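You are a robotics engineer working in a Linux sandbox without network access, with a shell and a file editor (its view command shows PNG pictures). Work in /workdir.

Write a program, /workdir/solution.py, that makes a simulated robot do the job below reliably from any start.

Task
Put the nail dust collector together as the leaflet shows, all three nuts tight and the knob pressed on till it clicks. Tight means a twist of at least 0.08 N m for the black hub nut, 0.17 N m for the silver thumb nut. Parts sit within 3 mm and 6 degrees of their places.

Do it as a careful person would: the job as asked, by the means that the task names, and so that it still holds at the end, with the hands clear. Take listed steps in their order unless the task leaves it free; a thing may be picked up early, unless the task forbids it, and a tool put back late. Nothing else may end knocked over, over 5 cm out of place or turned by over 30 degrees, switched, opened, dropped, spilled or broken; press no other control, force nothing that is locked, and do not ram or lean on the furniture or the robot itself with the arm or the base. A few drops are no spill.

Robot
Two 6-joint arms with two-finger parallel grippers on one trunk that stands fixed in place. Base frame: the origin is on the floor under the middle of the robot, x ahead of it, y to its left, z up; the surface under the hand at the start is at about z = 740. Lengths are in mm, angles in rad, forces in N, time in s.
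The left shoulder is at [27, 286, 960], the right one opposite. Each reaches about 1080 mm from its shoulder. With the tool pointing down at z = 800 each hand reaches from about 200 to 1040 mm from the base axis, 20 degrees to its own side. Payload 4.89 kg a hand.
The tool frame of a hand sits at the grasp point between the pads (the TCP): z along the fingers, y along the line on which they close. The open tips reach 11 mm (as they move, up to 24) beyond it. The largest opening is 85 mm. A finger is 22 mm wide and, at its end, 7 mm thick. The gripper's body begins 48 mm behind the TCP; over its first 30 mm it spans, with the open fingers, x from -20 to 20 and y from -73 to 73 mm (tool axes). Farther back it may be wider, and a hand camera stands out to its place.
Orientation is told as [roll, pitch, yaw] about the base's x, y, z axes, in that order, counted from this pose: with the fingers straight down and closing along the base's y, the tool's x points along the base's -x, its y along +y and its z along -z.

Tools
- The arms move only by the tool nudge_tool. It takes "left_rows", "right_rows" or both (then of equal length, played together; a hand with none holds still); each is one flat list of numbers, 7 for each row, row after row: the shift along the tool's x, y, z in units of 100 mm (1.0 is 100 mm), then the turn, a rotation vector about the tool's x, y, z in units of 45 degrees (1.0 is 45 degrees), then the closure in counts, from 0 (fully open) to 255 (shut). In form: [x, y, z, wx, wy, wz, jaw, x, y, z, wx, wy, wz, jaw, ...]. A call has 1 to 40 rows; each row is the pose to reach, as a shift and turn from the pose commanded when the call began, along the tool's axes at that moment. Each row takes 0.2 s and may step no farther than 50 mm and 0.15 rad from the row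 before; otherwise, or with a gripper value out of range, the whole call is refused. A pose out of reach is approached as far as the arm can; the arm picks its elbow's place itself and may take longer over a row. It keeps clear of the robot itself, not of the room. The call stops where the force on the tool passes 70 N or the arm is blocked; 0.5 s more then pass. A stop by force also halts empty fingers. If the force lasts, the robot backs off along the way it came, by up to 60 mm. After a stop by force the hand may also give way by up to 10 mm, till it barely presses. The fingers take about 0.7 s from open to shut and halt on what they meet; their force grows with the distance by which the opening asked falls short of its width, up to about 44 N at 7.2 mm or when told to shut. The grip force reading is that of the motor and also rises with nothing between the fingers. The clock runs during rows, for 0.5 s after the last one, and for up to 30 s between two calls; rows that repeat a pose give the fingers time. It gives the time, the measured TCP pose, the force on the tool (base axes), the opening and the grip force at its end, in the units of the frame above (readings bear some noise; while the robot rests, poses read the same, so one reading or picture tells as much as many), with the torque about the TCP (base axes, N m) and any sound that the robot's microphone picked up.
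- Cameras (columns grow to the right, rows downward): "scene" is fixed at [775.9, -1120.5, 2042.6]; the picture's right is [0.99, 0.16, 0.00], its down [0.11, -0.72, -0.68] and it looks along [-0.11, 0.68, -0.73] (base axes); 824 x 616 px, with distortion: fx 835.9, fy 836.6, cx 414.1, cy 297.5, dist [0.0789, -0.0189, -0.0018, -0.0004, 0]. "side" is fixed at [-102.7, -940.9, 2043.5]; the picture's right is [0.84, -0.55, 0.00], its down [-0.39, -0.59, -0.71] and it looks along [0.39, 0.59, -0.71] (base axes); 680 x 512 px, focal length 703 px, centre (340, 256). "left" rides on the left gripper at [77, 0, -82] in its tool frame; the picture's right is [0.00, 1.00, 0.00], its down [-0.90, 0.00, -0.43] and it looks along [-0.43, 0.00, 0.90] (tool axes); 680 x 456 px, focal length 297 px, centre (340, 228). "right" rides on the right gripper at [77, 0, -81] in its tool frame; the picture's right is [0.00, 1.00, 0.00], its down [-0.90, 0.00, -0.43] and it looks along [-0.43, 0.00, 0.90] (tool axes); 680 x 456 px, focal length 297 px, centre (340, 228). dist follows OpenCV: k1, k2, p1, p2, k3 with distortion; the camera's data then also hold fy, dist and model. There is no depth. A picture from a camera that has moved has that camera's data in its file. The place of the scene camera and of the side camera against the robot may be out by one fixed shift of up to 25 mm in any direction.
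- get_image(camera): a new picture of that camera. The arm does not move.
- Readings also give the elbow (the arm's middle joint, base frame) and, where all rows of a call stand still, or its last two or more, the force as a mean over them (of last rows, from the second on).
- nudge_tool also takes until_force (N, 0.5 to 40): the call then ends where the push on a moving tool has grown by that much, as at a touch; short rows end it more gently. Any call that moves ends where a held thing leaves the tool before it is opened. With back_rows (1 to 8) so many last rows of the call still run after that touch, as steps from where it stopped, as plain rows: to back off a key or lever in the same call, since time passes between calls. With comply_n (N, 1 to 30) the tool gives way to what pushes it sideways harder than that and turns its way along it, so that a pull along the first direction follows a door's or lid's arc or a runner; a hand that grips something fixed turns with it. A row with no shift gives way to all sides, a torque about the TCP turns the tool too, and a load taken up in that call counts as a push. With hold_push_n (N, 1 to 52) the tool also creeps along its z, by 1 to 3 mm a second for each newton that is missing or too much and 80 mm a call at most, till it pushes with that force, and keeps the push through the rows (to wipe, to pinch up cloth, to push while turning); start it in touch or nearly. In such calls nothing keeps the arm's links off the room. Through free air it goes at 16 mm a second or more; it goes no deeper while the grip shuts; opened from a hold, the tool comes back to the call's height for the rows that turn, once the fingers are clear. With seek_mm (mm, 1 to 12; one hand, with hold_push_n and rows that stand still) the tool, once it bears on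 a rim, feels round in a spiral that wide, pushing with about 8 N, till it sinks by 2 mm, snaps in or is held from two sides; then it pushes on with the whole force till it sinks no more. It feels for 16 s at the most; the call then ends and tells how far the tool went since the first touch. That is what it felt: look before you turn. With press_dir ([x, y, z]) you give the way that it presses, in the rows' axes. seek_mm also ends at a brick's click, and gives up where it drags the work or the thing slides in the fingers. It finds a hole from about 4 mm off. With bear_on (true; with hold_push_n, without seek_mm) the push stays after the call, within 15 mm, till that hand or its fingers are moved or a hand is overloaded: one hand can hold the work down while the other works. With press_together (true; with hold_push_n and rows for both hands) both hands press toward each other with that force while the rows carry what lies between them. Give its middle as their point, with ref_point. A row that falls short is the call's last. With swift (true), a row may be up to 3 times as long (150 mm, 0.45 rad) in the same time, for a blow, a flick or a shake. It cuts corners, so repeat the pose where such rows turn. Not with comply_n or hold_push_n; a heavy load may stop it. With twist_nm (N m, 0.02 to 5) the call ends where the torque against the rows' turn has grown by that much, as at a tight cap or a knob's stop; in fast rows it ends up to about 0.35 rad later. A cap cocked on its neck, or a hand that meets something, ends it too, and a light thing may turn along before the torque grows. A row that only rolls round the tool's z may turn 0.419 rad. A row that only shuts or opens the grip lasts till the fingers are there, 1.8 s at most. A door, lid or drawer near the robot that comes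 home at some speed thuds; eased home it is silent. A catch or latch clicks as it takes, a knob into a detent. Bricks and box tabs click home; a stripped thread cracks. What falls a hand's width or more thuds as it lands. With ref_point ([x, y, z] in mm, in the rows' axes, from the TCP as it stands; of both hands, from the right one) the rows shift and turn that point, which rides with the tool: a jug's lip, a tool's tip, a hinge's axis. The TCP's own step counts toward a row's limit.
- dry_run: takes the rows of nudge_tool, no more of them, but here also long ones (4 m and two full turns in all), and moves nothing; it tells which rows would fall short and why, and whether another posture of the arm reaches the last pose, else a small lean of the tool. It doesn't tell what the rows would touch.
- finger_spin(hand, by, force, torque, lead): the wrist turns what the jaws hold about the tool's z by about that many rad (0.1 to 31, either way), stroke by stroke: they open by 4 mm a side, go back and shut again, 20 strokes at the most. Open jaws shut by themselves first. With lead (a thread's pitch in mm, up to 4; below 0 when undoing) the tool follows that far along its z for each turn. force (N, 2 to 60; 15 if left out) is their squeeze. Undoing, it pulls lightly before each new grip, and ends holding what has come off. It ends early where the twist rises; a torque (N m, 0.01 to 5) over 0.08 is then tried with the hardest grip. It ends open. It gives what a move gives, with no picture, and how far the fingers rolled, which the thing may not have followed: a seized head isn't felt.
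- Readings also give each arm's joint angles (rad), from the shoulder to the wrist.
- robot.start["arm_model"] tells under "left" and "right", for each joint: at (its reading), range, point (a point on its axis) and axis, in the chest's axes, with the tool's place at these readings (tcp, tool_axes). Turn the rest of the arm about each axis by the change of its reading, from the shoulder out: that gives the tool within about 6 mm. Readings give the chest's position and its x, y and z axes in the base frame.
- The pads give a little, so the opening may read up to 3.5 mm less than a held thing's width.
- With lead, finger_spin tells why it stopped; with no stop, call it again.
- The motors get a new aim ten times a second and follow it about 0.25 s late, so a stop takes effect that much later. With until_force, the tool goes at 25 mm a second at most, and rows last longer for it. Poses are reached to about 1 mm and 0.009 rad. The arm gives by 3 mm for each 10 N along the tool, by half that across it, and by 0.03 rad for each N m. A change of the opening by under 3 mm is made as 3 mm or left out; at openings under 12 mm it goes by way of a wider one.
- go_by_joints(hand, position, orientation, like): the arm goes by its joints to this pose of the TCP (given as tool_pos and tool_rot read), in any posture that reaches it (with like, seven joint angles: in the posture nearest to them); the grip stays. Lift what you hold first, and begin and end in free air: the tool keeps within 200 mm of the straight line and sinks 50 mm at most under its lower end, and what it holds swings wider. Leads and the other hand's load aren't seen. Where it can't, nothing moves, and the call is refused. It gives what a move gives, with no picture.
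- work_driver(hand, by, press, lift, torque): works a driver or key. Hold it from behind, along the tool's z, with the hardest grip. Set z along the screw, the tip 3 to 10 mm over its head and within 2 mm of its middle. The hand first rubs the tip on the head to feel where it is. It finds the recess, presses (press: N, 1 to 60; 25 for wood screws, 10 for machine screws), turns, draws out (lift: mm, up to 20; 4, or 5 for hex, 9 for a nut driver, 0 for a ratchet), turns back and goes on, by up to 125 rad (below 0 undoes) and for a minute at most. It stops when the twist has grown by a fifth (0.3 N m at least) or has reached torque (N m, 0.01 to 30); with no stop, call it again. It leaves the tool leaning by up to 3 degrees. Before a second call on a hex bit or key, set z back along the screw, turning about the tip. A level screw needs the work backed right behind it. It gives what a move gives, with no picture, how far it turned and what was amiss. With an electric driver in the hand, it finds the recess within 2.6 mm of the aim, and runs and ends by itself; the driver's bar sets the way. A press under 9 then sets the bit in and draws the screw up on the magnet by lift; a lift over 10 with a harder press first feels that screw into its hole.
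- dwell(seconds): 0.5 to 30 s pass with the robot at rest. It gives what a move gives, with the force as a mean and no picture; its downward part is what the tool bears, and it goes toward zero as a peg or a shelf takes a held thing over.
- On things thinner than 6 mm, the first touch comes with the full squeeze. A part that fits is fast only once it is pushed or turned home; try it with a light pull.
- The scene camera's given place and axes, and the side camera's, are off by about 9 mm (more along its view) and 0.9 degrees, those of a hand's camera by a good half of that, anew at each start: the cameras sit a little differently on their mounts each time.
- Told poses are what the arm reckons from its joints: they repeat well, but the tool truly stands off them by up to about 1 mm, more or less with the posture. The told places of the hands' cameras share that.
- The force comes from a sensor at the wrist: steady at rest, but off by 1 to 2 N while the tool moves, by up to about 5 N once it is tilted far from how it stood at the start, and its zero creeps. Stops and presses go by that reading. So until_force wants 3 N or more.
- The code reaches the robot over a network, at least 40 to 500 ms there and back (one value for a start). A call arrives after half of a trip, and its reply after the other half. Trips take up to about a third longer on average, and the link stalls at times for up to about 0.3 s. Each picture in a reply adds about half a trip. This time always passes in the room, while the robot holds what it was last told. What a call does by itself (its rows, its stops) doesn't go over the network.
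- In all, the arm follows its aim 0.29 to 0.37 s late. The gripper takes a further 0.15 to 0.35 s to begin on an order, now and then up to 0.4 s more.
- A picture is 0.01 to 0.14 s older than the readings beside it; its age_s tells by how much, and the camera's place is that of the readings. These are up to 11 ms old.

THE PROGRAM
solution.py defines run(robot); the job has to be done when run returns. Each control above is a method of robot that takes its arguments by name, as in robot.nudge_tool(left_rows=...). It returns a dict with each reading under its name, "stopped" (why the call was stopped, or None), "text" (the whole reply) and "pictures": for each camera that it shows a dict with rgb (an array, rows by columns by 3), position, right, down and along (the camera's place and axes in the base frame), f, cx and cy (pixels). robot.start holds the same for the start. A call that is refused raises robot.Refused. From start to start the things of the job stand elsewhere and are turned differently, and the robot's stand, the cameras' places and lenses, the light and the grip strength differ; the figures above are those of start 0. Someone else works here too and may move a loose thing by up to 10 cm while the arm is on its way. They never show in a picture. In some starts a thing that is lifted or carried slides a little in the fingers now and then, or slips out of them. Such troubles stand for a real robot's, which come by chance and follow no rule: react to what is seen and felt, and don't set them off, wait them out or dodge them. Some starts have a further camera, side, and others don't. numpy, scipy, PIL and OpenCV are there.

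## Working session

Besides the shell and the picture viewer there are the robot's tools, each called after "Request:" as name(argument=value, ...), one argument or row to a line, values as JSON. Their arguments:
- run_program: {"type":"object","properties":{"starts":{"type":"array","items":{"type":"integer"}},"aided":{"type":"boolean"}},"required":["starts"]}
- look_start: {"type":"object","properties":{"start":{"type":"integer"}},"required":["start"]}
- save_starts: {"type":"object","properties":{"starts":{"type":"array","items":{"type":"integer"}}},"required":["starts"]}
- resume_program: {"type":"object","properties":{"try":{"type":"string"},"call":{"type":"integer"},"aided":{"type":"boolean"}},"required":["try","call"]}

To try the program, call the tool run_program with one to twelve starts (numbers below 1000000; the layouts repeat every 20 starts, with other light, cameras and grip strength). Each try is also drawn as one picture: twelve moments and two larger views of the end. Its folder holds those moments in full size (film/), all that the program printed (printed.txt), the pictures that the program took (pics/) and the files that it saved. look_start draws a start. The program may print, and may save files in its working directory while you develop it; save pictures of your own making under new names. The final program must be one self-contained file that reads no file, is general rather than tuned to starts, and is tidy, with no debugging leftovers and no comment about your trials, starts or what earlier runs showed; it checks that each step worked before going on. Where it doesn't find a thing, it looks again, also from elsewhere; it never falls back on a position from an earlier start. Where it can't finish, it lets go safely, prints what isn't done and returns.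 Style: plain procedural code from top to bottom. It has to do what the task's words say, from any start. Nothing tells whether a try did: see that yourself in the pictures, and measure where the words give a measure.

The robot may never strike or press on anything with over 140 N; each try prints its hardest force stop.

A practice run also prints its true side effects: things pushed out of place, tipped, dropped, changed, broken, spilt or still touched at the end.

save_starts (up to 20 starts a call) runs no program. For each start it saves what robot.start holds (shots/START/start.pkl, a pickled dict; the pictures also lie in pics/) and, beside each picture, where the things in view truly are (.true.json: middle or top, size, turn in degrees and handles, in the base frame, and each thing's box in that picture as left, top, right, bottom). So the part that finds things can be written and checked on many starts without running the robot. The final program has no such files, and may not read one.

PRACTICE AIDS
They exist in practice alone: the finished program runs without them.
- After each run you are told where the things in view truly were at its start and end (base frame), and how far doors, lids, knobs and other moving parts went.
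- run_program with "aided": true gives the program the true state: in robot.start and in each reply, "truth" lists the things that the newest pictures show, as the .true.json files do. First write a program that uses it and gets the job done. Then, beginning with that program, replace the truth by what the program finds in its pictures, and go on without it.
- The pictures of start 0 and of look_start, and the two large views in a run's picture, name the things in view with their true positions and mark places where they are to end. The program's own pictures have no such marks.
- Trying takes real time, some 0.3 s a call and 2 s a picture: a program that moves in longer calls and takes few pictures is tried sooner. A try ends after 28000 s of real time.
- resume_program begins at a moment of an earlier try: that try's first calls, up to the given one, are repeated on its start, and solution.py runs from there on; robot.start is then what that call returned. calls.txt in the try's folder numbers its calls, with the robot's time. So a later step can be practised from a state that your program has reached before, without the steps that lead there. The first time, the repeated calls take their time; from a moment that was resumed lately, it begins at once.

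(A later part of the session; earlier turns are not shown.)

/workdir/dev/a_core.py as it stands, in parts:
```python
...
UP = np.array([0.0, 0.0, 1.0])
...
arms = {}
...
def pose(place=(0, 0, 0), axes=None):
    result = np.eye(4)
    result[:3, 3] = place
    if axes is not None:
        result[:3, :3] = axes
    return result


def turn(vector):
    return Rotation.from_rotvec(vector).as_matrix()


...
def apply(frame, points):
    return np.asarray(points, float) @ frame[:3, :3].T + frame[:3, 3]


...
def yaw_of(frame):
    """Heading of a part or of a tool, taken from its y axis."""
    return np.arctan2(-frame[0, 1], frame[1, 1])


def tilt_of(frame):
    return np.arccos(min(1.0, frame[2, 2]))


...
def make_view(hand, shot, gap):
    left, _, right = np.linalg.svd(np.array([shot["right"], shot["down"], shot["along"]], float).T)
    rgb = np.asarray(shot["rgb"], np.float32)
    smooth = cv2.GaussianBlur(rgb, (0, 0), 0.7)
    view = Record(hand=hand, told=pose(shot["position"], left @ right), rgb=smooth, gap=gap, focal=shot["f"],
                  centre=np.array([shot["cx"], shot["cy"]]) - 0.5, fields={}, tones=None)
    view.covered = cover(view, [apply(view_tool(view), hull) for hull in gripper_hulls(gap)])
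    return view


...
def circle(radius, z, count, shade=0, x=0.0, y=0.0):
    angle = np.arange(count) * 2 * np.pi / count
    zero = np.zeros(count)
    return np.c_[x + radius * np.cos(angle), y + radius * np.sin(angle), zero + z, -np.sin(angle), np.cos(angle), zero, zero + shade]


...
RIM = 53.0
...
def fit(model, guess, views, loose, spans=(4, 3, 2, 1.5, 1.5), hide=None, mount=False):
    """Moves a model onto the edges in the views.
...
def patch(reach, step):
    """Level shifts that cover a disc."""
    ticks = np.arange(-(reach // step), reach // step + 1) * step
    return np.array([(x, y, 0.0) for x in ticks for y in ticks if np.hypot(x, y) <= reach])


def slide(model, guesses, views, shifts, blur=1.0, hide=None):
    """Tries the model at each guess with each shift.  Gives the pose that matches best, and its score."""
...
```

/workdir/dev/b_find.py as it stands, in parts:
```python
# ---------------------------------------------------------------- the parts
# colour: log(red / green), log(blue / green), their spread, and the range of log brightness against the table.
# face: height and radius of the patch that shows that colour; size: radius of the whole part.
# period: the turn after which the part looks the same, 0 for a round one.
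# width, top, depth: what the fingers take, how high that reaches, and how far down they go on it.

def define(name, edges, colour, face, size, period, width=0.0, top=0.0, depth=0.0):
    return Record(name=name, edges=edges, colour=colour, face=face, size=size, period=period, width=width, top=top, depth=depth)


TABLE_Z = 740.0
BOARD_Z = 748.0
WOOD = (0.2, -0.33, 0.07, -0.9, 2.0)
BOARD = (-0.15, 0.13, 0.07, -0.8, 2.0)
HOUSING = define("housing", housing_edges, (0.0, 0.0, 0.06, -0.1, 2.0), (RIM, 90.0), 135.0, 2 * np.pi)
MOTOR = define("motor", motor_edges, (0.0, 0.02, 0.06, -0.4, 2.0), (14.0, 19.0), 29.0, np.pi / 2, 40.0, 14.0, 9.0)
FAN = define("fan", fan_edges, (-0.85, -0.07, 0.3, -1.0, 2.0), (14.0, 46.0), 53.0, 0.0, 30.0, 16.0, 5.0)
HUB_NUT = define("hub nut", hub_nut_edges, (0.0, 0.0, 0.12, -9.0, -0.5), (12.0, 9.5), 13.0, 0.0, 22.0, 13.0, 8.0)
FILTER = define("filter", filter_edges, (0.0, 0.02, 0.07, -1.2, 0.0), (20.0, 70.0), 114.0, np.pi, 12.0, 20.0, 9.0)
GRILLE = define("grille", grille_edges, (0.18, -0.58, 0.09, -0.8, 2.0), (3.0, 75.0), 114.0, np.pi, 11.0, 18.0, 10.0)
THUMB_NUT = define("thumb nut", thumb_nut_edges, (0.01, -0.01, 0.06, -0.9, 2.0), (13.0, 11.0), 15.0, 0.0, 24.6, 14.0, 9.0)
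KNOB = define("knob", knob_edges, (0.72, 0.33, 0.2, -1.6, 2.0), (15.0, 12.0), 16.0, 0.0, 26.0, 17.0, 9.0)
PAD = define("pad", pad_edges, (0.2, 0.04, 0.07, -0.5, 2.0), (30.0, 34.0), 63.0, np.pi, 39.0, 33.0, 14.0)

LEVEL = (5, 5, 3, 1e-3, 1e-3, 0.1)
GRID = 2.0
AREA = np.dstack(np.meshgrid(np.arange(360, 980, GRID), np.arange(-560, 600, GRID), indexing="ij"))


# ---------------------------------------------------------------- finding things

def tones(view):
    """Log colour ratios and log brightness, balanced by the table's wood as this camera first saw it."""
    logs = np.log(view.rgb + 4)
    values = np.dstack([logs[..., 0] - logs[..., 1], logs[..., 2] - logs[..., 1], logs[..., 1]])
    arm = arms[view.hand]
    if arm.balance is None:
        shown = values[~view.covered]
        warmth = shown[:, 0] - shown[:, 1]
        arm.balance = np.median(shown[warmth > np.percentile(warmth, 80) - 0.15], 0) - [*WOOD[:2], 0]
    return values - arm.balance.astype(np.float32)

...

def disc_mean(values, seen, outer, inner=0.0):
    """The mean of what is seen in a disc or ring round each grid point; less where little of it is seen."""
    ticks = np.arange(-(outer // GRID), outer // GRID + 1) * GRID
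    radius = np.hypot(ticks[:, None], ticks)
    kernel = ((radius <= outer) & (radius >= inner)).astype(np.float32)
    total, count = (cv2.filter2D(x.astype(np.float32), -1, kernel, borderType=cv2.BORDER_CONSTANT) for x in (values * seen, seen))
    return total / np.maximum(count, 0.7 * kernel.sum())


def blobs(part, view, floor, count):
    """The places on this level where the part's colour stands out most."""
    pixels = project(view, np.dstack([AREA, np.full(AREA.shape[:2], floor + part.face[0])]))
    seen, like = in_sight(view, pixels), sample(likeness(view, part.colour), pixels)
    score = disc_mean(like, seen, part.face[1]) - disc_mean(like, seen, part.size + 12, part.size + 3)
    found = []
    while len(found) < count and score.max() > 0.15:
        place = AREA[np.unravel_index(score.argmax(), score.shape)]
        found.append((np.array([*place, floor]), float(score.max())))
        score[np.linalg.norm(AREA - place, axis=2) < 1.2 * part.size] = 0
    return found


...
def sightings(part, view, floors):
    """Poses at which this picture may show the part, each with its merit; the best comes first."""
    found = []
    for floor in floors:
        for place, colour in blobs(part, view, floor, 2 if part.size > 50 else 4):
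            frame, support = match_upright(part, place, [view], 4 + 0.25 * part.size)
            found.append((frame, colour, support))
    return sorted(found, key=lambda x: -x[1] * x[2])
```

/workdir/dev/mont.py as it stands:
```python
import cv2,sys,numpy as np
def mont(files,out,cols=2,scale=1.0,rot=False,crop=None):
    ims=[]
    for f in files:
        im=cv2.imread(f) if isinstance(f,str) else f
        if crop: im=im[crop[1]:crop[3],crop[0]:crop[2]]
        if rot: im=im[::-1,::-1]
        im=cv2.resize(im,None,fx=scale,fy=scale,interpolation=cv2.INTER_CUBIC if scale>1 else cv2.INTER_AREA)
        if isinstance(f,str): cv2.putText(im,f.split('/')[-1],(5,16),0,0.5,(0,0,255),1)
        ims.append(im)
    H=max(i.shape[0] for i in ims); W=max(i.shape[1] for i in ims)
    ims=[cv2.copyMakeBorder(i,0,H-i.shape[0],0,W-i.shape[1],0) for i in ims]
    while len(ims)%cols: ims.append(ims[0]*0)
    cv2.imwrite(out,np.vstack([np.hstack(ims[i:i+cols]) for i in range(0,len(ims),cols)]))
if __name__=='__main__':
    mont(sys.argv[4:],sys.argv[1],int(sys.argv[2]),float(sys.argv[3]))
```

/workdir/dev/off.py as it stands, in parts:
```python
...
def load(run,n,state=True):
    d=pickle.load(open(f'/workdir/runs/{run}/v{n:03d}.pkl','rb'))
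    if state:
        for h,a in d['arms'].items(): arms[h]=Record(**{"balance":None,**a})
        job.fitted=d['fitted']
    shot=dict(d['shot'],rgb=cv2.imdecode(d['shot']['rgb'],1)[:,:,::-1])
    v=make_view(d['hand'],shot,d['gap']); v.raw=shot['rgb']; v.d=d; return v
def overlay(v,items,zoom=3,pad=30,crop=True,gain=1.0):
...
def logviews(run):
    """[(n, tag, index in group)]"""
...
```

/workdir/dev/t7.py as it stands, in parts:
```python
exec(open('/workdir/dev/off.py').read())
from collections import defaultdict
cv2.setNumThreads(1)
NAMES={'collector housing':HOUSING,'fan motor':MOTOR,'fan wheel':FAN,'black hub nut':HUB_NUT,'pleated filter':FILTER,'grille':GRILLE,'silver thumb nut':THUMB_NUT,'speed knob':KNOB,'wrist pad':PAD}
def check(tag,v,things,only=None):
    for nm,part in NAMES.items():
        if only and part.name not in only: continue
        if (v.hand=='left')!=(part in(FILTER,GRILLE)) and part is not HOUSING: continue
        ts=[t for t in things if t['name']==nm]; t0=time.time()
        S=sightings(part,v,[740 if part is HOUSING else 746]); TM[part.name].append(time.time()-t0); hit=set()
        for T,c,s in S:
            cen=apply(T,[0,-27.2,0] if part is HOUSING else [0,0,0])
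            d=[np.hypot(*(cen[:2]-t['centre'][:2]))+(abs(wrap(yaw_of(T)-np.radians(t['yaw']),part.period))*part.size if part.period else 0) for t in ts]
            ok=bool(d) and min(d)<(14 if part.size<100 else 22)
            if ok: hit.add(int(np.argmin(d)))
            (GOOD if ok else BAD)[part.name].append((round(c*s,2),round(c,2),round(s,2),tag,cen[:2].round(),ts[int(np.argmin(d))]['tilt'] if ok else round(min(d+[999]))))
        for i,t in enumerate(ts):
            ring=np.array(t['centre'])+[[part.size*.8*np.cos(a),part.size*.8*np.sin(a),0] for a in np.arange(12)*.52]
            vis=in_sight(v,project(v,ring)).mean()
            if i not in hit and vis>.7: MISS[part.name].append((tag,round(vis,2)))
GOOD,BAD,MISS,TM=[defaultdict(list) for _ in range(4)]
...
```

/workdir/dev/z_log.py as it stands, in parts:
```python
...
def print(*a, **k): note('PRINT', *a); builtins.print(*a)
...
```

View /tmp/m.png

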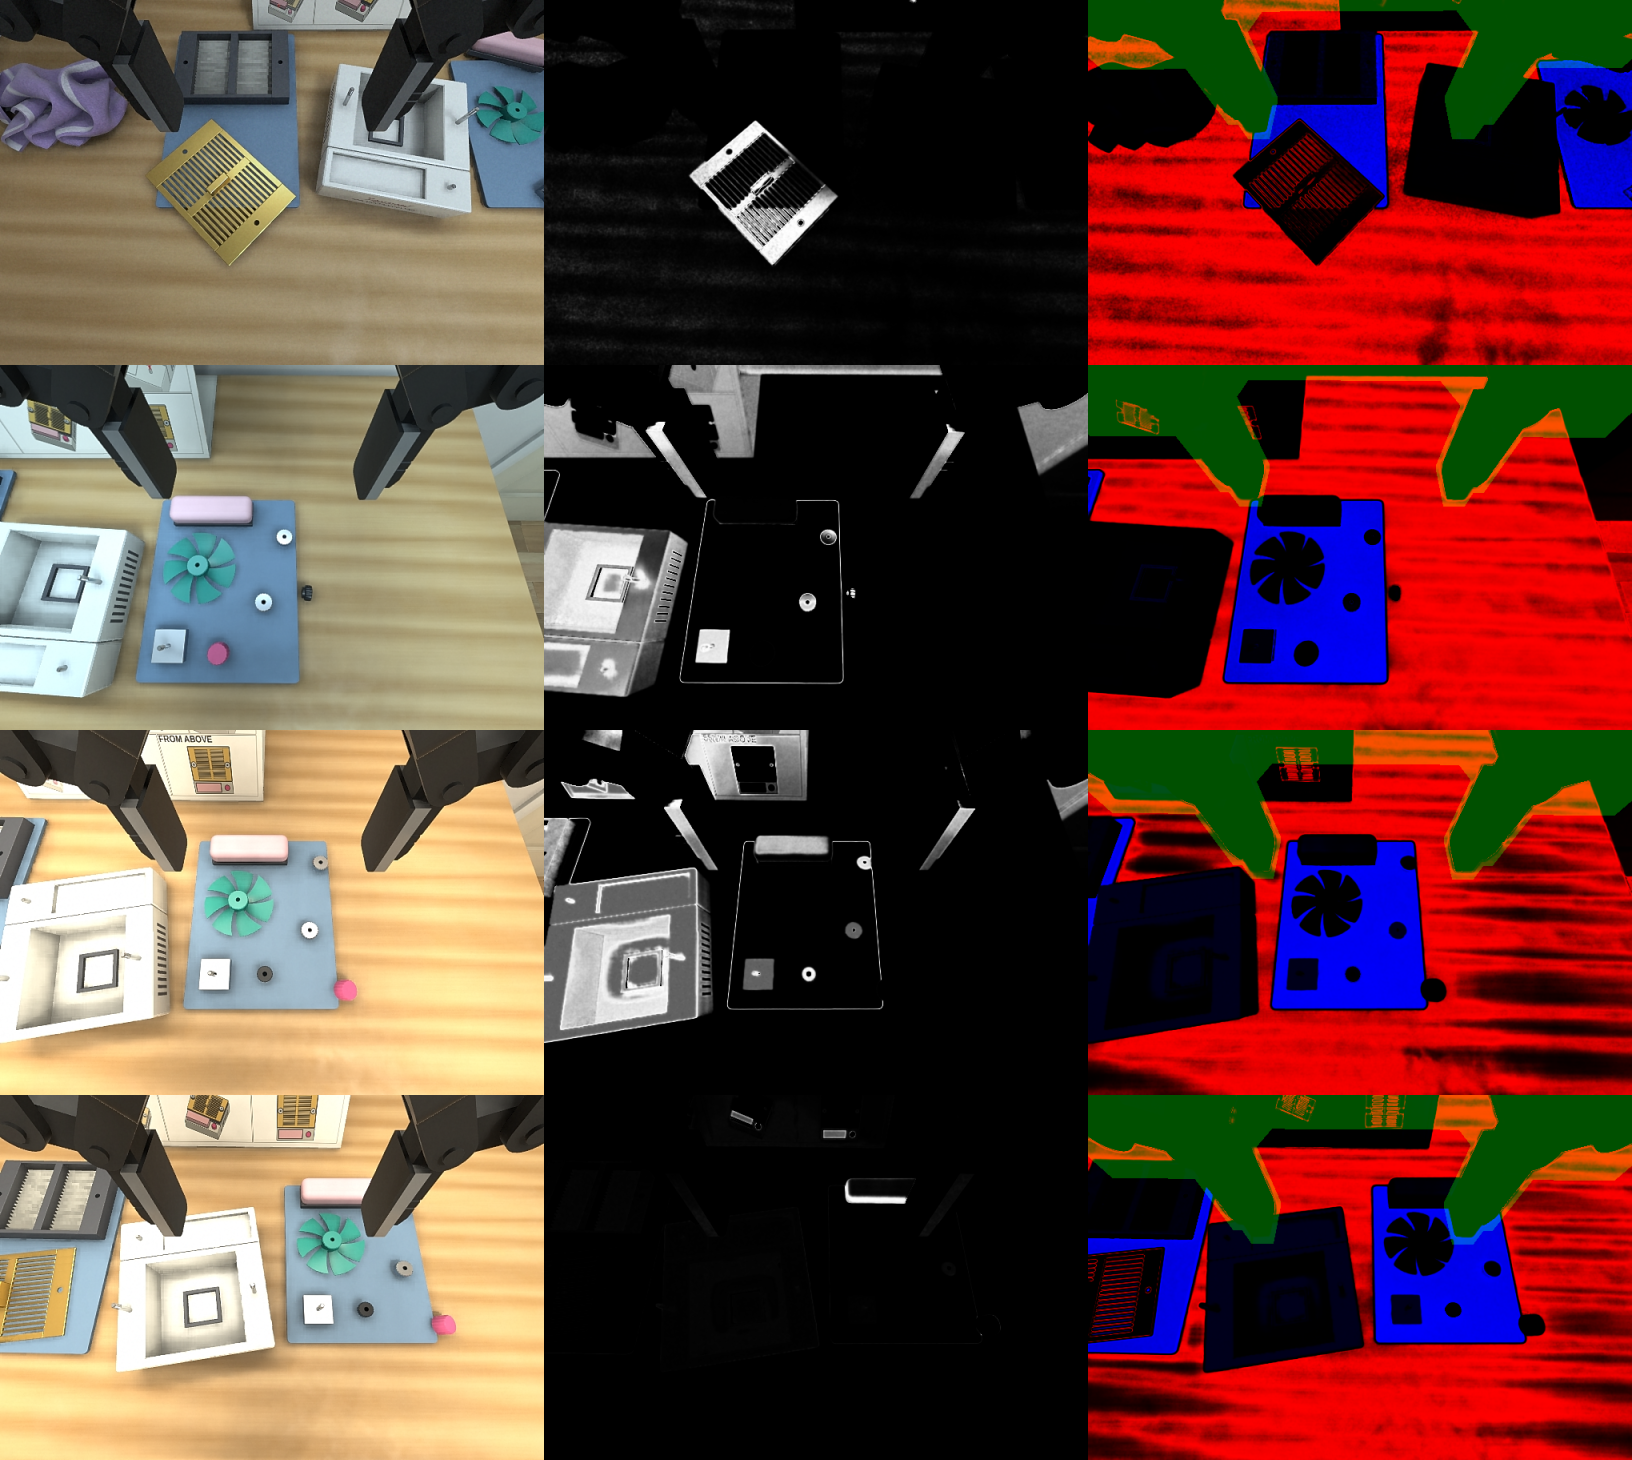

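```bash
cd /workdir; python3 - <<'E'
s=open('dev/b_find.py').read()
i=s.index('# colour: log'); j=s.index('def disc_mean')
s=s[:i]+'''# colour: log(red / green), log(blue / green), their spread, and the range of log brightness against the table.
# size: radius of the whole part; face: height of what shows that colour, and its share of that circle.
# period: the turn after which the part looks the same, 0 for a round one.
# width, top, depth: what the fingers take, how high that reaches, and how far down they go on it.

def define(name, edges, colour, size, face, period, width=0.0, top=0.0, depth=0.0):
    return Record(name=name, edges=edges, colour=colour, size=size, face=face, period=period, width=width, top=top, depth=depth)


TABLE_Z = 740.0
BOARD_Z = 748.0
WOOD = (0.2, -0.33, 0.08, -0.9, 2.0)
BOARD = (-0.15, 0.13, 0.07, -0.8, 2.0)
HOUSING = define("housing", housing_edges, (0.0, 0.0, 0.06, -0.2, 2.0), 135.0, (RIM, 0.75), 2 * np.pi)
MOTOR = define("motor", motor_edges, (0.0, 0.02, 0.06, -0.4, 2.0), 29.0, (14.0, 0.75), np.pi / 2, 40.0, 14.0, 9.0)
FAN = define("fan", fan_edges, (-0.85, -0.07, 0.3, -1.0, 2.0), 53.0, (14.0, 0.65), 0.0, 30.0, 16.0, 5.0)
HUB_NUT = define("hub nut", hub_nut_edges, (0.0, 0.0, 0.12, -9.0, -0.5), 12.0, (12.0, 0.8), 0.0, 22.0, 13.0, 8.0)
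FILTER = define("filter", filter_edges, (0.0, 0.02, 0.07, -1.2, 0.0), 114.0, (20.0, 0.5), np.pi, 12.0, 20.0, 9.0)
GRILLE = define("grille", grille_edges, (0.18, -0.58, 0.09, -0.8, 2.0), 114.0, (3.0, 0.25), np.pi, 11.0, 18.0, 10.0)
THUMB_NUT = define("thumb nut", thumb_nut_edges, (0.01, -0.01, 0.06, -0.8, 2.0), 13.5, (13.0, 0.8), 0.0, 24.6, 14.0, 9.0)
KNOB = define("knob", knob_edges, (0.72, 0.33, 0.2, -1.6, 2.0), 15.0, (15.0, 0.9), 0.0, 26.0, 17.0, 9.0)
PAD = define("pad", pad_edges, (0.2, 0.04, 0.07, -0.5, 2.0), 63.0, (28.0, 0.45), np.pi, 39.0, 33.0, 14.0)

LEVEL = (5, 5, 3, 1e-3, 1e-3, 0.1)
GRID = 2.0
AREA = np.dstack(np.meshgrid(np.arange(360, 980, GRID), np.arange(-560, 600, GRID), indexing="ij"))


# ---------------------------------------------------------------- finding things

def likeness(view, colour):
    """For each pixel, from 0 to 1, how well it matches a colour.  The table's wood gives the white balance."""
    red, blue, spread, darkest, brightest = colour
    arm, logs = arms[view.hand], np.log(view.rgb + 4)
    if arm.balance is None:
        shown = logs[~view.covered]
        warmth = shown[:, 0] - shown[:, 2]
        arm.balance = np.median(shown[warmth > np.percentile(warmth, 80) - 0.15], 0) - [WOOD[0], 0, WOOD[1]]
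    levels = logs - (arm.balance + [red, 0, blue]).astype(np.float32)
    # A channel near white may be clipped, and truly brighter than it reads.
    levels = np.minimum(levels + 0.012 * np.clip(view.rgb - 238, 0, 10), levels.max(2, keepdims=True))
    green = levels[..., 1]
    match = np.exp(-((levels[..., 0] - green) ** 2 + (levels[..., 2] - green) ** 2) / (2 * spread ** 2))
    return match * np.clip(np.minimum(green - darkest, brightest - green) / 0.2 + 0.5, 0, 1)


'''+s[j:]
s=s.replace("score = disc_mean(like, seen, part.face[1]) - disc_mean(like, seen, part.size + 12, part.size + 3)","score = (disc_mean(like, seen, 0.88 * part.size) - disc_mean(like, seen, part.size + 13, part.size + 4)) / part.face[1]")
s=s.replace("float(score.max())))","min(1.0, score.max())))").replace("score.max() > 0.15","score.max() > 0.25").replace("2 if part.size > 50 else 4","2 if part.size > 50 else 6")
open('dev/b_find.py','w').write(s)
E
sed -i 's/fields={}, tones=None)/fields={})/' dev/a_core.py
sed -i 's/str(g).replace(.array.,..).replace(.np.float64.,..)/str(g).replace("array","").replace("np.float64","").replace("np.float32","")/g; s/round(c,2)/round(float(c),2)/; s/round(c\*s,2)/round(float(c*s),2)/; s/round(vis,2)/round(float(vis),2)/' dev/t7.py
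(python3 dev/t7.py runs > /tmp/r1.txt &) ; cd /workdir; python3 dev/t7.py shots > /tmp/r2.txt; cat /tmp/r1.txt; echo; cat /tmp/r2.txt
```

```text
== housing time 0.97 good 46 median [0.89 0.93 0.96] miss []
  low  (0.63, 0.64, 0.99, '38/2', ([736.,  -4.]), 0) (0.72, 0.74, 0.97, '38/4', ([734.,  -1.]), 0) (0.73, 0.75, 0.97, '27/9', ([738., 171.]), 0) (0.75, 0.76, 1.0, '27/2', ([738., 170.]), 0)
  bad  (0.26, 0.88, 0.29, '35/9', ([892., 176.]), 688) (0.25, 0.91, 0.28, '31/9', ([896., 185.]), 740) (0.17, 0.67, 0.25, '20/9', ([880., 226.]), 715) (0.16, 0.66, 0.25, '37/9', ([886., 175.]), 708)
== filter time 0.38 good 24 median [0.84 0.96 0.88] miss []
  low  (0.57, 0.62, 0.91, '24/9', ([837., 397.]), 0) (0.65, 0.67, 0.97, '32/9', ([861., 382.]), 0) (0.66, 0.77, 0.86, '31/2', ([730., 277.]), 0) (0.69, 0.81, 0.85, '35/2', ([738., 295.]), 0)
  bad  (0.25, 0.48, 0.52, '38/2', ([780., -31.]), 349) (0.21, 0.44, 0.48, '31/2', ([625.,  19.]), 287) (0.17, 0.41, 0.4, '20/2', ([687., -54.]), 399) (0.17, 0.36, 0.46, '24/9', ([727., 121.]), 318)
== grille time 0.31 good 23 median [0.95 1.   0.96] miss [('25/2', 1.0)]
  low  (0.9, 1.0, 0.9, '27/9', ([569., 433.]), 0) (0.9, 0.91, 1.0, '28/2', ([621., 319.]), 0) (0.91, 0.92, 0.99, '32/2', ([673., 341.]), 0) (0.92, 0.98, 0.94, '32/9', ([672., 342.]), 0)
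  bad  (0.53, 1.0, 0.53, '25/2', ([451., 379.]), 87) (0.32, 0.52, 0.62, '27/9', ([418., 473.]), 157) (0.25, 0.54, 0.47, '27/2', ([417., 477.]), 161) (0.2, 0.48, 0.41, '35/2', ([441., 458.]), 157)
== motor time 0.20 good 24 median [0.92 0.97 0.96] miss []
  low  (0.8, 0.88, 0.91, '32/6', ([ 644., -120.]), 0) (0.82, 0.9, 0.91, '28/4', ([ 655., -179.]), 0) (0.82, 0.89, 0.92, '35/6', ([ 545., -122.]), 0) (0.84, 0.98, 0.86, '25/6', ([ 521., -116.]), 0)
  bad  (0.65, 0.87, 0.75, '32/4', ([804.,  15.]), 218) (0.53, 0.75, 0.7, '32/4', ([829., 357.]), 516) (0.53, 0.73, 0.72, '39/4', ([ 912., -205.]), 324) (0.48, 0.66, 0.73, '32/4', ([893., 366.]), 549)
== fan time 0.07 good 24 median [0.99 1.   1.  ] miss []
  low  (0.85, 0.94, 0.91, '25/6', ([ 650., -149.]), 0) (0.9, 0.99, 0.91, '20/6', ([ 651., -150.]), 0) (0.93, 0.95, 0.98, '25/4', ([ 651., -150.]), 0) (0.96, 1.0, 0.96, '20/4', ([ 652., -151.]), 0)
  bad 
== hub nut time 0.10 good 24 median [0.83 0.93 0.89] miss []
  low  (0.3, 0.68, 0.44, '28/4', ([ 632., -303.]), 51) (0.31, 0.6, 0.52, '25/6', ([ 547., -306.]), 90) (0.35, 0.75, 0.46, '25/4', ([ 546., -301.]), 90) (0.35, 0.6, 0.58, '28/6', ([ 633., -306.]), 51)
  bad  (0.42, 0.79, 0.53, '28/4', ([865., 387.]), 731) (0.42, 0.8, 0.53, '37/4', ([791., 341.]), 696) (0.38, 0.96, 0.4, '30/4', ([856., 338.]), 622) (0.36, 0.98, 0.37, '38/4', ([863., 361.]), 693)
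== thumb nut time 0.11 good 43 median [0.8  0.96 0.87] miss []
  low  (0.58, 0.76, 0.76, '32/4', ([ 704., -230.]), 0) (0.64, 0.89, 0.72, '20/4', ([ 652., -351.]), 0) (0.65, 0.93, 0.7, '35/6', ([ 652., -333.]), 0) (0.67, 0.96, 0.7, '20/4', ([ 619., -276.]), 0)
  bad  (0.49, 0.71, 0.69, '30/6', ([898.,  51.]), 327) (0.42, 0.69, 0.61, '32/4', ([827.,  14.]), 273) (0.37, 0.86, 0.43, '32/4', ([916., 382.]), 647) (0.36, 0.72, 0.49, '20/6', ([839.,  29.]), 376)
== knob time 0.07 good 24 median [0.72 1.   0.74] miss []
  low  (0.53, 0.99, 0.53, '25/6', ([ 616., -297.]), 26) (0.61, 1.0, 0.61, '24/4', ([ 632., -205.]), 0) (0.61, 0.88, 0.69, '32/6', ([ 645., -252.]), 0) (0.62, 0.96, 0.65, '27/6', ([ 573., -201.]), 0)
  bad 
== pad time 0.17 good 22 median [0.96 1.   1.  ] miss []
  low  (0.72, 0.72, 1.0, '39/4', ([ 786., -214.]), 0) (0.74, 0.74, 1.0, '39/6', ([ 785., -215.]), 0) (0.8, 0.86, 0.94, '30/4', ([ 825., -121.]), 8) (0.82, 0.98, 0.84, '24/4', ([874., -78.]), 9)
  bad  (0.55, 0.72, 0.77, '30/6', ([ 815., -133.]), 17) (0.35, 0.57, 0.62, '24/6', ([866., -95.]), 23) (0.27, 0.51, 0.53, '25/6', ([663.,  12.]), 280) (0.2, 0.29, 0.7, '38/4', ([ 833., -270.]), 56)

== housing time 1.23 good 71 median [0.88 0.93 0.96] miss []
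  low  (0.31, 0.77, 0.4, '6right', ([683., -53.]), 0) (0.42, 0.5, 0.84, '30right', ([654.,  69.]), 0) (0.57, 0.77, 0.74, '21right', ([720.,  55.]), 0) (0.59, 0.72, 0.81, '1left', ([728.,  49.]), 0)
  bad  (0.27, 0.83, 0.32, '33left', ([894., 174.]), 387) (0.24, 0.94, 0.25, '36left', ([875., 296.]), 689) (0.23, 0.94, 0.24, '31left', ([919., 195.]), 730) (0.23, 0.97, 0.24, '35left', ([916., 192.]), 642)
== filter time 0.35 good 39 median [0.81 0.92 0.9 ] miss []
  low  (0.44, 0.82, 0.54, '25left', ([726., 300.]), 0) (0.63, 0.67, 0.94, '22left', ([792., 348.]), 0) (0.64, 0.8, 0.8, '34left', ([736., 363.]), 0) (0.67, 0.83, 0.81, '31left', ([728., 278.]), 0)
  bad  (0.23, 0.51, 0.44, '4left', ([738., 127.]), 307) (0.18, 0.38, 0.48, '8left', ([688.,  21.]), 501) (0.18, 0.36, 0.5, '23left', ([684.,  -6.]), 466) (0.15, 0.41, 0.37, '32left', ([692.,  13.]), 545)
== grille time 0.31 good 40 median [0.94 1.   0.96] miss []
  low  (0.49, 0.54, 0.9, '12left', ([668., 342.]), 0) (0.66, 0.67, 0.99, '33left', ([567., 303.]), 0) (0.77, 0.85, 0.91, '39left', ([614., 283.]), 0) (0.78, 0.8, 0.97, '2left', ([628., 350.]), 0)
  bad  (0.29, 0.57, 0.52, '5left', ([386., 425.]), 167) (0.19, 0.44, 0.42, '14left', ([408., 412.]), 212) (0.19, 0.51, 0.37, '36left', ([522., 616.]), 348) (0.17, 0.31, 0.55, '22left', ([655., 188.]), 338)
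== motor time 0.20 good 40 median [0.86 0.92 0.97] miss []
  low  (0.54, 0.76, 0.71, '6right', ([ 646., -227.]), 0) (0.61, 0.61, 1.0, '8right', ([ 664., -174.]), 0) (0.66, 0.66, 1.0, '9right', ([ 606., -170.]), 0) (0.7, 0.87, 0.81, '19right', ([ 597., -178.]), 0)
  bad  (0.53, 1.0, 0.53, '12right', ([809.,  59.]), 253) (0.52, 0.88, 0.6, '12right', ([ 844., -113.]), 200) (0.43, 0.61, 0.7, '9right', ([820., 233.]), 456) (0.43, 0.86, 0.5, '25right', ([755., 178.]), 380)
== fan time 0.07 good 39 median [0.96 1.   1.  ] miss [('26right', 1.0)]
  low  (0.0, 0.9, 0.0, '1right', ([ 751., -147.]), 0) (0.8, 0.9, 0.89, '6right', ([ 729., -250.]), 0) (0.84, 1.0, 0.84, '23right', ([ 693., -199.]), 0) (0.88, 1.0, 0.88, '20right', ([ 647., -143.]), 0)
  bad  (1.0, 1.0, 1.0, '26right', ([ 734., -261.]), 15)
== hub nut time 0.10 good 33 median [0.75 0.88 0.9 ] miss [('4right', 1.0), ('22right', 1.0), ('24right', 1.0), ('27right', 1.0), ('31right', 1.0), ('32right', 1.0), ('39right', 1.0)]
  low  (0.24, 0.52, 0.47, '25right', ([ 551., -303.]), 90) (0.26, 0.58, 0.44, '5right', ([ 542., -303.]), 90) (0.32, 0.48, 0.66, '8right', ([ 642., -304.]), 51) (0.34, 0.64, 0.52, '11right', ([ 624., -308.]), 90)
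  bad  (0.44, 0.88, 0.5, '35right', ([798., 212.]), 570) (0.39, 0.89, 0.44, '22right', ([858., 410.]), 588) (0.37, 0.64, 0.57, '31right', ([911.,  23.]), 441) (0.37, 0.73, 0.5, '36right', ([801., 370.]), 526)
== thumb nut time 0.10 good 72 median [0.76 0.91 0.87] miss [('8right', 1.0), ('9right', 1.0), ('15right', 1.0), ('17right', 1.0), ('25right', 1.0), ('29right', 1.0), ('33right', 1.0), ('33right', 1.0)]
  low  (0.49, 0.85, 0.57, '5right', ([ 728., -345.]), 0) (0.54, 0.73, 0.74, '11right', ([ 610., -249.]), 0) (0.56, 0.91, 0.62, '0right', ([ 650., -355.]), 0) (0.58, 0.89, 0.64, '12right', ([ 704., -229.]), 0)
  bad  (0.48, 0.88, 0.55, '8right', ([ 949., -136.]), 175) (0.42, 0.79, 0.53, '10right', ([840., 268.]), 517) (0.41, 0.66, 0.62, '9right', ([894., 106.]), 437) (0.41, 0.69, 0.59, '17right', ([ 820., -142.]), 136)
== knob time 0.07 good 40 median [0.68 0.94 0.75] miss []
  low  (0.33, 0.79, 0.42, '6right', ([ 648., -352.]), 0) (0.46, 1.0, 0.46, '25right', ([ 621., -300.]), 26) (0.46, 0.68, 0.68, '32right', ([ 650., -252.]), 0) (0.47, 0.78, 0.59, '24right', ([ 628., -203.]), 0)
  bad 
== pad time 0.17 good 36 median [0.93 1.   0.96] miss []
  low  (0.36, 0.68, 0.53, '6right', ([ 826., -225.]), 0) (0.54, 0.54, 1.0, '12right', ([ 836., -164.]), 0) (0.56, 0.93, 0.6, '32right', ([ 832., -165.]), 0) (0.66, 0.72, 0.92, '29right', ([ 791., -208.]), 0)
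  bad  (0.67, 0.81, 0.82, '8right', ([ 886., -148.]), 21) (0.52, 0.82, 0.64, '17right', ([ 765., -149.]), 16) (0.49, 0.68, 0.72, '26right', ([ 836., -241.]), 18) (0.44, 0.91, 0.48, '25right', ([841.,  27.]), 221)
```

```bash
cd /workdir; cat >> dev/b_find.py <<'E'


def middle_of(part, frame):
    return apply(frame, (0, 0, part.top / 2))


def leanings(tilts):
    """Turns that tip a part by each of these angles, to all sides."""
    counts = [max(1, int(15 * np.sin(tilt) + 3 * (0 < tilt < 3))) for tilt in tilts]
    return [turn(tilt * np.array([np.cos(a), np.sin(a), 0]))
            for tilt, count in zip(tilts, counts) for a in np.arange(count) * 2 * np.pi / count]


def match_any(part, guess, views):
    """The pose, at any lean, that suits pictures from several sides best, and the share of its edges found."""
    small = part.size < 30
    middle = middle_of(part, guess)
    tilts = np.radians([0, 22, 45, 68, 90, 180] if small else [0, 8, 16, 25])
    headings = yaw_of(guess) + (np.array([-0.1, 0, 0.1]) * 40 / part.size if part.period else np.zeros(1))
    step = 1.5 if small else 2.5
    shifts = np.vstack([patch(4 * step, step) + UP * step * k for k in range(-3, 4)])
    tries = [slide(part.edges, [pose(middle, lean @ turn(UP * yaw)) @ pose((0, 0, -part.top / 2)) for yaw in headings], views, shifts, step)
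             for lean in leanings(tilts)]
    tries.sort(key=lambda item: -item[1])
    fits = [fit(part.edges, frame, views, (4, 4, 4, 0.3, 0.3, 0.3), (4, 3, 3, 2, 2, 1.5, 1.5)) for frame, _ in tries[:6]]
    DEV_FITS[:] = fits
    return max(fits, key=lambda item: item[1])
DEV_FITS = []
E
cat > dev/t8.py <<'E'
exec(open('/workdir/dev/off.py').read())
cv2.setNumThreads(1)
NAMES={'collector housing':HOUSING,'fan motor':MOTOR,'fan wheel':FAN,'black hub nut':HUB_NUT,'pleated filter':FILTER,'grille':GRILLE,'silver thumb nut':THUMB_NUT,'speed knob':KNOB,'wrist pad':PAD}
ims=[]
for run in sorted(os.listdir('/workdir/runs')):
    if not run.startswith('007'): continue
    L=logviews(run); load(run,L[-1][0])
    for h in('left','right'): likeness([v for v in (load(run,n,False) for n,_,_ in L[:2]) if v.hand==h][0],WOOD)
    for i,(n,tag,k) in enumerate(L):
        if '[' in tag and k==2:
            V=[load(run,x[0],False) for x in L[i-2:i+1]]; part=NAMES[tag[:tag.index('[')-1]]; c=np.array(eval(tag[tag.index('['):tag.index(']')+1]))
            S=[s for s in sightings(part,V[0],[744]) if np.hypot(*(s[0][:2,3]-c[:2]))<25]
            if not S: print(run,tag,'NOT SEEN'); continue
            t0=time.time(); T,s=match_any(part,S[0][0],V[:int(sys.argv[1])]); t0=time.time()-t0
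            other=[round(x[1],2) for x in DEV_FITS if T[:3,2]@x[0][:3,2]<.95]
            cc=apply(T,[0,0,(41 if part is MOTOR else part.top)/2])
            print(run[-2:],part.name,'true tilt',tag.split()[-1],'A %.2f %.2f'%S[0][1:],'tilt %.1f'%np.degrees(tilt_of(T)),'err',cc-c,'z %.1f'%T[2,3],'sup %.2f'%s,other,'t %.1f'%t0)
            if tag.split()[-1]!='0': ims+=[cv2.resize(overlay(v,[(part.edges,T)],4,12),(260,260)) for v in V]
mont(ims,'/tmp/m.png',6,1)
E
python3 dev/t8.py 2; python3 dev/t8.py 3
```

```text
20 grille true tilt 0 A 1.00 0.95 tilt 0.2 err [0.65 0.55 1.49] z 749.5 sup 0.96 [0.64] t 0.3
20 pad true tilt 0 A 0.93 1.00 tilt 1.4 err [0.32 0.27 0.44] z 747.9 sup 0.99 [] t 0.3
24 grille true tilt 0 A 1.00 0.99 tilt 0.4 err [-1.17  0.18  0.78] z 748.8 sup 0.91 [] t 0.4
24 thumb nut true tilt 0 A 0.90 0.82 tilt 7.1 err [ 0.15 -1.96 -0.1 ] z 748.0 sup 0.69 [] t 0.3
24 pad true tilt 9 A 1.00 0.85 tilt 11.2 err [ 0.52 -3.57 -2.6 ] z 744.2 sup 0.85 [0.66, 0.66] t 0.3
25 grille true tilt 0 A 1.00 0.97 tilt 0.7 err [ 0.35 -0.45  1.41] z 749.4 sup 0.94 [] t 0.4
25 hub nut true tilt 90 A 0.60 0.39 tilt 82.7 err [-0.11 -3.32 -0.47] z 749.7 sup 0.68 [0.53, 0.6, 0.52, 0.54, 0.53] t 0.3
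007_start25 silver thumb nut [737.0, -345.0, 747.0] 0 NOT SEEN
25 knob true tilt 26 A 1.00 0.46 tilt 23.9 err [ 0.32 -0.47  0.98] z 746.2 sup 0.93 [0.7, 0.8, 0.67, 0.54] t 0.2
27 grille true tilt 0 A 1.00 0.40 tilt 0.5 err [0.8  0.99 1.87] z 749.9 sup 0.97 [] t 0.3
27 pad true tilt 0 A 0.99 1.00 tilt 0.7 err [-1.01  0.34  0.4 ] z 747.9 sup 0.97 [0.54] t 0.3
28 grille true tilt 0 A 1.00 0.38 tilt 0.8 err [-0.06  0.43  1.47] z 749.5 sup 0.91 [] t 0.4
28 hub nut true tilt 51 A 0.63 0.50 tilt 46.4 err [0.95 1.14 1.11] z 746.6 sup 0.83 [0.51, 0.5, 0.51, 0.57, 0.31] t 0.3
28 pad true tilt 8 A 0.98 0.79 tilt 8.3 err [-0.22  1.46  0.28] z 746.9 sup 0.96 [] t 0.3
30 grille true tilt 0 A 1.00 0.96 tilt 0.2 err [-0.27 -0.31  1.28] z 749.3 sup 0.92 [] t 0.4
30 fan true tilt 0 A 0.99 0.82 tilt 3.8 err [ 0.48 -0.61 -0.42] z 747.6 sup 0.93 [] t 0.1
30 pad true tilt 8 A 0.98 0.60 tilt 9.5 err [-0.01  0.02 -1.25] z 745.5 sup 0.95 [0.7, 0.7, 0.7] t 0.3
31 grille true tilt 0 A 1.00 0.94 tilt 0.3 err [-0.62  0.06  0.58] z 748.6 sup 0.90 [] t 0.4
31 hub nut true tilt 90 A 0.74 0.46 tilt 19.1 err [ 0.02 -2.34 -3.94] z 740.9 sup 0.58 [0.57, 0.53, 0.55, 0.54, 0.58] t 0.3
31 thumb nut true tilt 0 A 1.00 0.80 tilt 6.6 err [-0.42 -1.12 -1.86] z 746.2 sup 0.79 [] t 0.3
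32 grille true tilt 0 A 1.00 0.93 tilt 0.3 err [-0.39  0.35  1.18] z 749.2 sup 0.94 [] t 0.3
32 thumb nut true tilt 0 A 0.65 0.59 tilt 8.5 err [-0.49 -0.27 -0.49] z 739.6 sup 0.75 [] t 0.3
35 grille true tilt 0 A 1.00 0.97 tilt 0.2 err [-0.54 -0.18  1.42] z 749.4 sup 0.96 [] t 0.3
35 hub nut true tilt 0 A 0.96 0.67 tilt 6.3 err [ 0.48 -1.07  0.89] z 740.4 sup 0.78 [0.36] t 0.3
35 pad true tilt 14 A 0.92 0.57 tilt 15.4 err [-0.76 -1.67 -0.83] z 747.3 sup 0.92 [0.66, 0.68, 0.66] t 0.3
37 grille true tilt 0 A 1.00 0.93 tilt 0.1 err [-0.05 -0.83  0.84] z 748.8 sup 0.81 [] t 0.4
37 fan true tilt 0 A 1.00 0.91 tilt 3.6 err [ 0.79 -0.03 -0.32] z 747.7 sup 0.94 [] t 0.1
37 pad true tilt 14 A 0.91 0.87 tilt 14.7 err [ 0.12  0.48 -0.04] z 745.0 sup 0.94 [] t 0.3
38 grille true tilt 0 A 1.00 0.95 tilt 0.1 err [-0.38  0.45  1.52] z 749.5 sup 0.97 [] t 0.3
38 thumb nut true tilt 0 A 0.94 0.84 tilt 6.0 err [-0.32 -1.02 -1.76] z 746.3 sup 0.70 [] t 0.3
38 knob true tilt 23 A 0.98 0.62 tilt 20.6 err [-1.11  0.41  0.29] z 745.3 sup 0.93 [0.63, 0.56] t 0.2
39 grille true tilt 0 A 1.00 0.94 tilt 0.3 err [ 0.12 -0.11  1.48] z 749.5 sup 0.93 [] t 0.4
007_start39 silver thumb nut [762.0, -325.0, 755.0] 0 NOT SEEN
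39 knob true tilt 26 A 1.00 0.62 tilt 22.4 err [1.   0.36 0.42] z 745.6 sup 0.94 [0.62, 0.69, 0.65, 0.63, 0.59] t 0.2
20 grille true tilt 0 A 1.00 0.95 tilt 0.9 err [0.7  0.1  1.06] z 749.1 sup 0.74 [] t 0.5
20 pad true tilt 0 A 0.93 1.00 tilt 1.1 err [0.18 0.01 0.46] z 748.0 sup 0.91 [] t 0.4
24 grille true tilt 0 A 1.00 0.99 tilt 0.5 err [-1.03  0.13  0.89] z 748.9 sup 0.77 [] t 0.6
24 thumb nut true tilt 0 A 0.90 0.82 tilt 1.3 err [-0.05 -1.13  0.81] z 748.8 sup 0.76 [] t 0.4
24 pad true tilt 9 A 1.00 0.85 tilt 7.2 err [ 0.4  -0.92 -1.14] z 745.5 sup 0.86 [0.48, 0.48] t 0.4
25 grille true tilt 0 A 1.00 0.97 tilt 0.2 err [-0.1  -0.08  1.11] z 749.1 sup 0.89 [] t 0.6
25 hub nut true tilt 90 A 0.60 0.39 tilt 91.9 err [-0.25  0.17  0.49] z 751.7 sup 0.61 [0.53, 0.53, 0.37, 0.54, 0.49] t 0.4
007_start25 silver thumb nut [737.0, -345.0, 747.0] 0 NOT SEEN
25 knob true tilt 26 A 1.00 0.46 tilt 24.4 err [ 0.38 -0.55  0.83] z 746.1 sup 0.93 [0.74] t 0.3
27 grille true tilt 0 A 1.00 0.40 tilt 0.9 err [0.25 0.56 1.59] z 749.6 sup 0.92 [] t 0.5
27 pad true tilt 0 A 0.99 1.00 tilt 0.6 err [-1.12  0.06  0.26] z 747.8 sup 0.88 [0.56, 0.59] t 0.4
28 grille true tilt 0 A 1.00 0.38 tilt 0.6 err [-0.03 -0.48  1.67] z 749.7 sup 0.80 [] t 0.6
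28 hub nut true tilt 51 A 0.63 0.50 tilt 46.0 err [1.1  0.82 0.58] z 746.1 sup 0.77 [0.51, 0.48, 0.49] t 0.4
28 pad true tilt 8 A 0.98 0.79 tilt 8.2 err [-0.2   1.34 -0.21] z 746.5 sup 0.96 [] t 0.4
30 grille true tilt 0 A 1.00 0.96 tilt 0.1 err [-0.3  -0.19  0.9 ] z 748.9 sup 0.88 [] t 0.6
30 fan true tilt 0 A 0.99 0.82 tilt 2.3 err [ 0.33 -0.31 -0.07] z 747.9 sup 0.93 [] t 0.2
30 pad true tilt 8 A 0.98 0.60 tilt 8.8 err [-0.22  0.01 -0.95] z 745.7 sup 0.98 [0.65, 0.58] t 0.4
31 grille true tilt 0 A 1.00 0.94 tilt 0.3 err [-0.66  0.07  0.41] z 748.4 sup 0.91 [] t 0.6
31 hub nut true tilt 90 A 0.74 0.46 tilt 88.1 err [-0.85 -0.27 -1.  ] z 749.8 sup 0.65 [0.53, 0.53, 0.49, 0.49, 0.54] t 0.4
31 thumb nut true tilt 0 A 1.00 0.80 tilt 3.6 err [-0.85 -0.12 -0.5 ] z 747.5 sup 0.77 [] t 0.4
32 grille true tilt 0 A 1.00 0.93 tilt 0.1 err [-0.45  0.1   1.16] z 749.2 sup 0.82 [] t 0.5
32 thumb nut true tilt 0 A 0.65 0.59 tilt 1.7 err [-0.09  0.55 -0.18] z 739.8 sup 0.75 [] t 0.4
35 grille true tilt 0 A 1.00 0.97 tilt 0.4 err [-0.64 -0.28  1.59] z 749.6 sup 0.91 [0.41] t 0.5
35 hub nut true tilt 0 A 0.96 0.67 tilt 1.8 err [ 0.11 -1.01  1.04] z 740.5 sup 0.78 [0.35] t 0.4
35 pad true tilt 14 A 0.92 0.57 tilt 14.3 err [-1.07 -1.47 -0.05] z 748.0 sup 0.98 [0.67, 0.62] t 0.4
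37 grille true tilt 0 A 1.00 0.93 tilt 0.5 err [ 0.02 -1.35  1.07] z 749.1 sup 0.82 [] t 0.6
37 fan true tilt 0 A 1.00 0.91 tilt 2.2 err [0.51 0.34 0.31] z 748.3 sup 0.93 [] t 0.2
37 pad true tilt 14 A 0.91 0.87 tilt 13.3 err [-0.09  0.06  0.35] z 745.3 sup 0.94 [] t 0.4
38 grille true tilt 0 A 1.00 0.95 tilt 0.3 err [-0.27  0.29  1.34] z 749.3 sup 0.92 [] t 0.5
38 thumb nut true tilt 0 A 0.94 0.84 tilt 2.0 err [-0.67  0.02 -0.07] z 747.9 sup 0.80 [] t 0.4
38 knob true tilt 23 A 0.98 0.62 tilt 22.3 err [-0.96  0.13 -0.26] z 744.9 sup 0.93 [0.72] t 0.3
39 grille true tilt 0 A 1.00 0.94 tilt 0.2 err [ 0.12 -0.04  1.03] z 749.0 sup 0.94 [] t 0.6
007_start39 silver thumb nut [762.0, -325.0, 755.0] 0 NOT SEEN
39 knob true tilt 26 A 1.00 0.62 tilt 23.1 err [ 1.23  0.09 -0.06] z 745.1 sup 0.94 [0.61, 0.51] t 0.3
```

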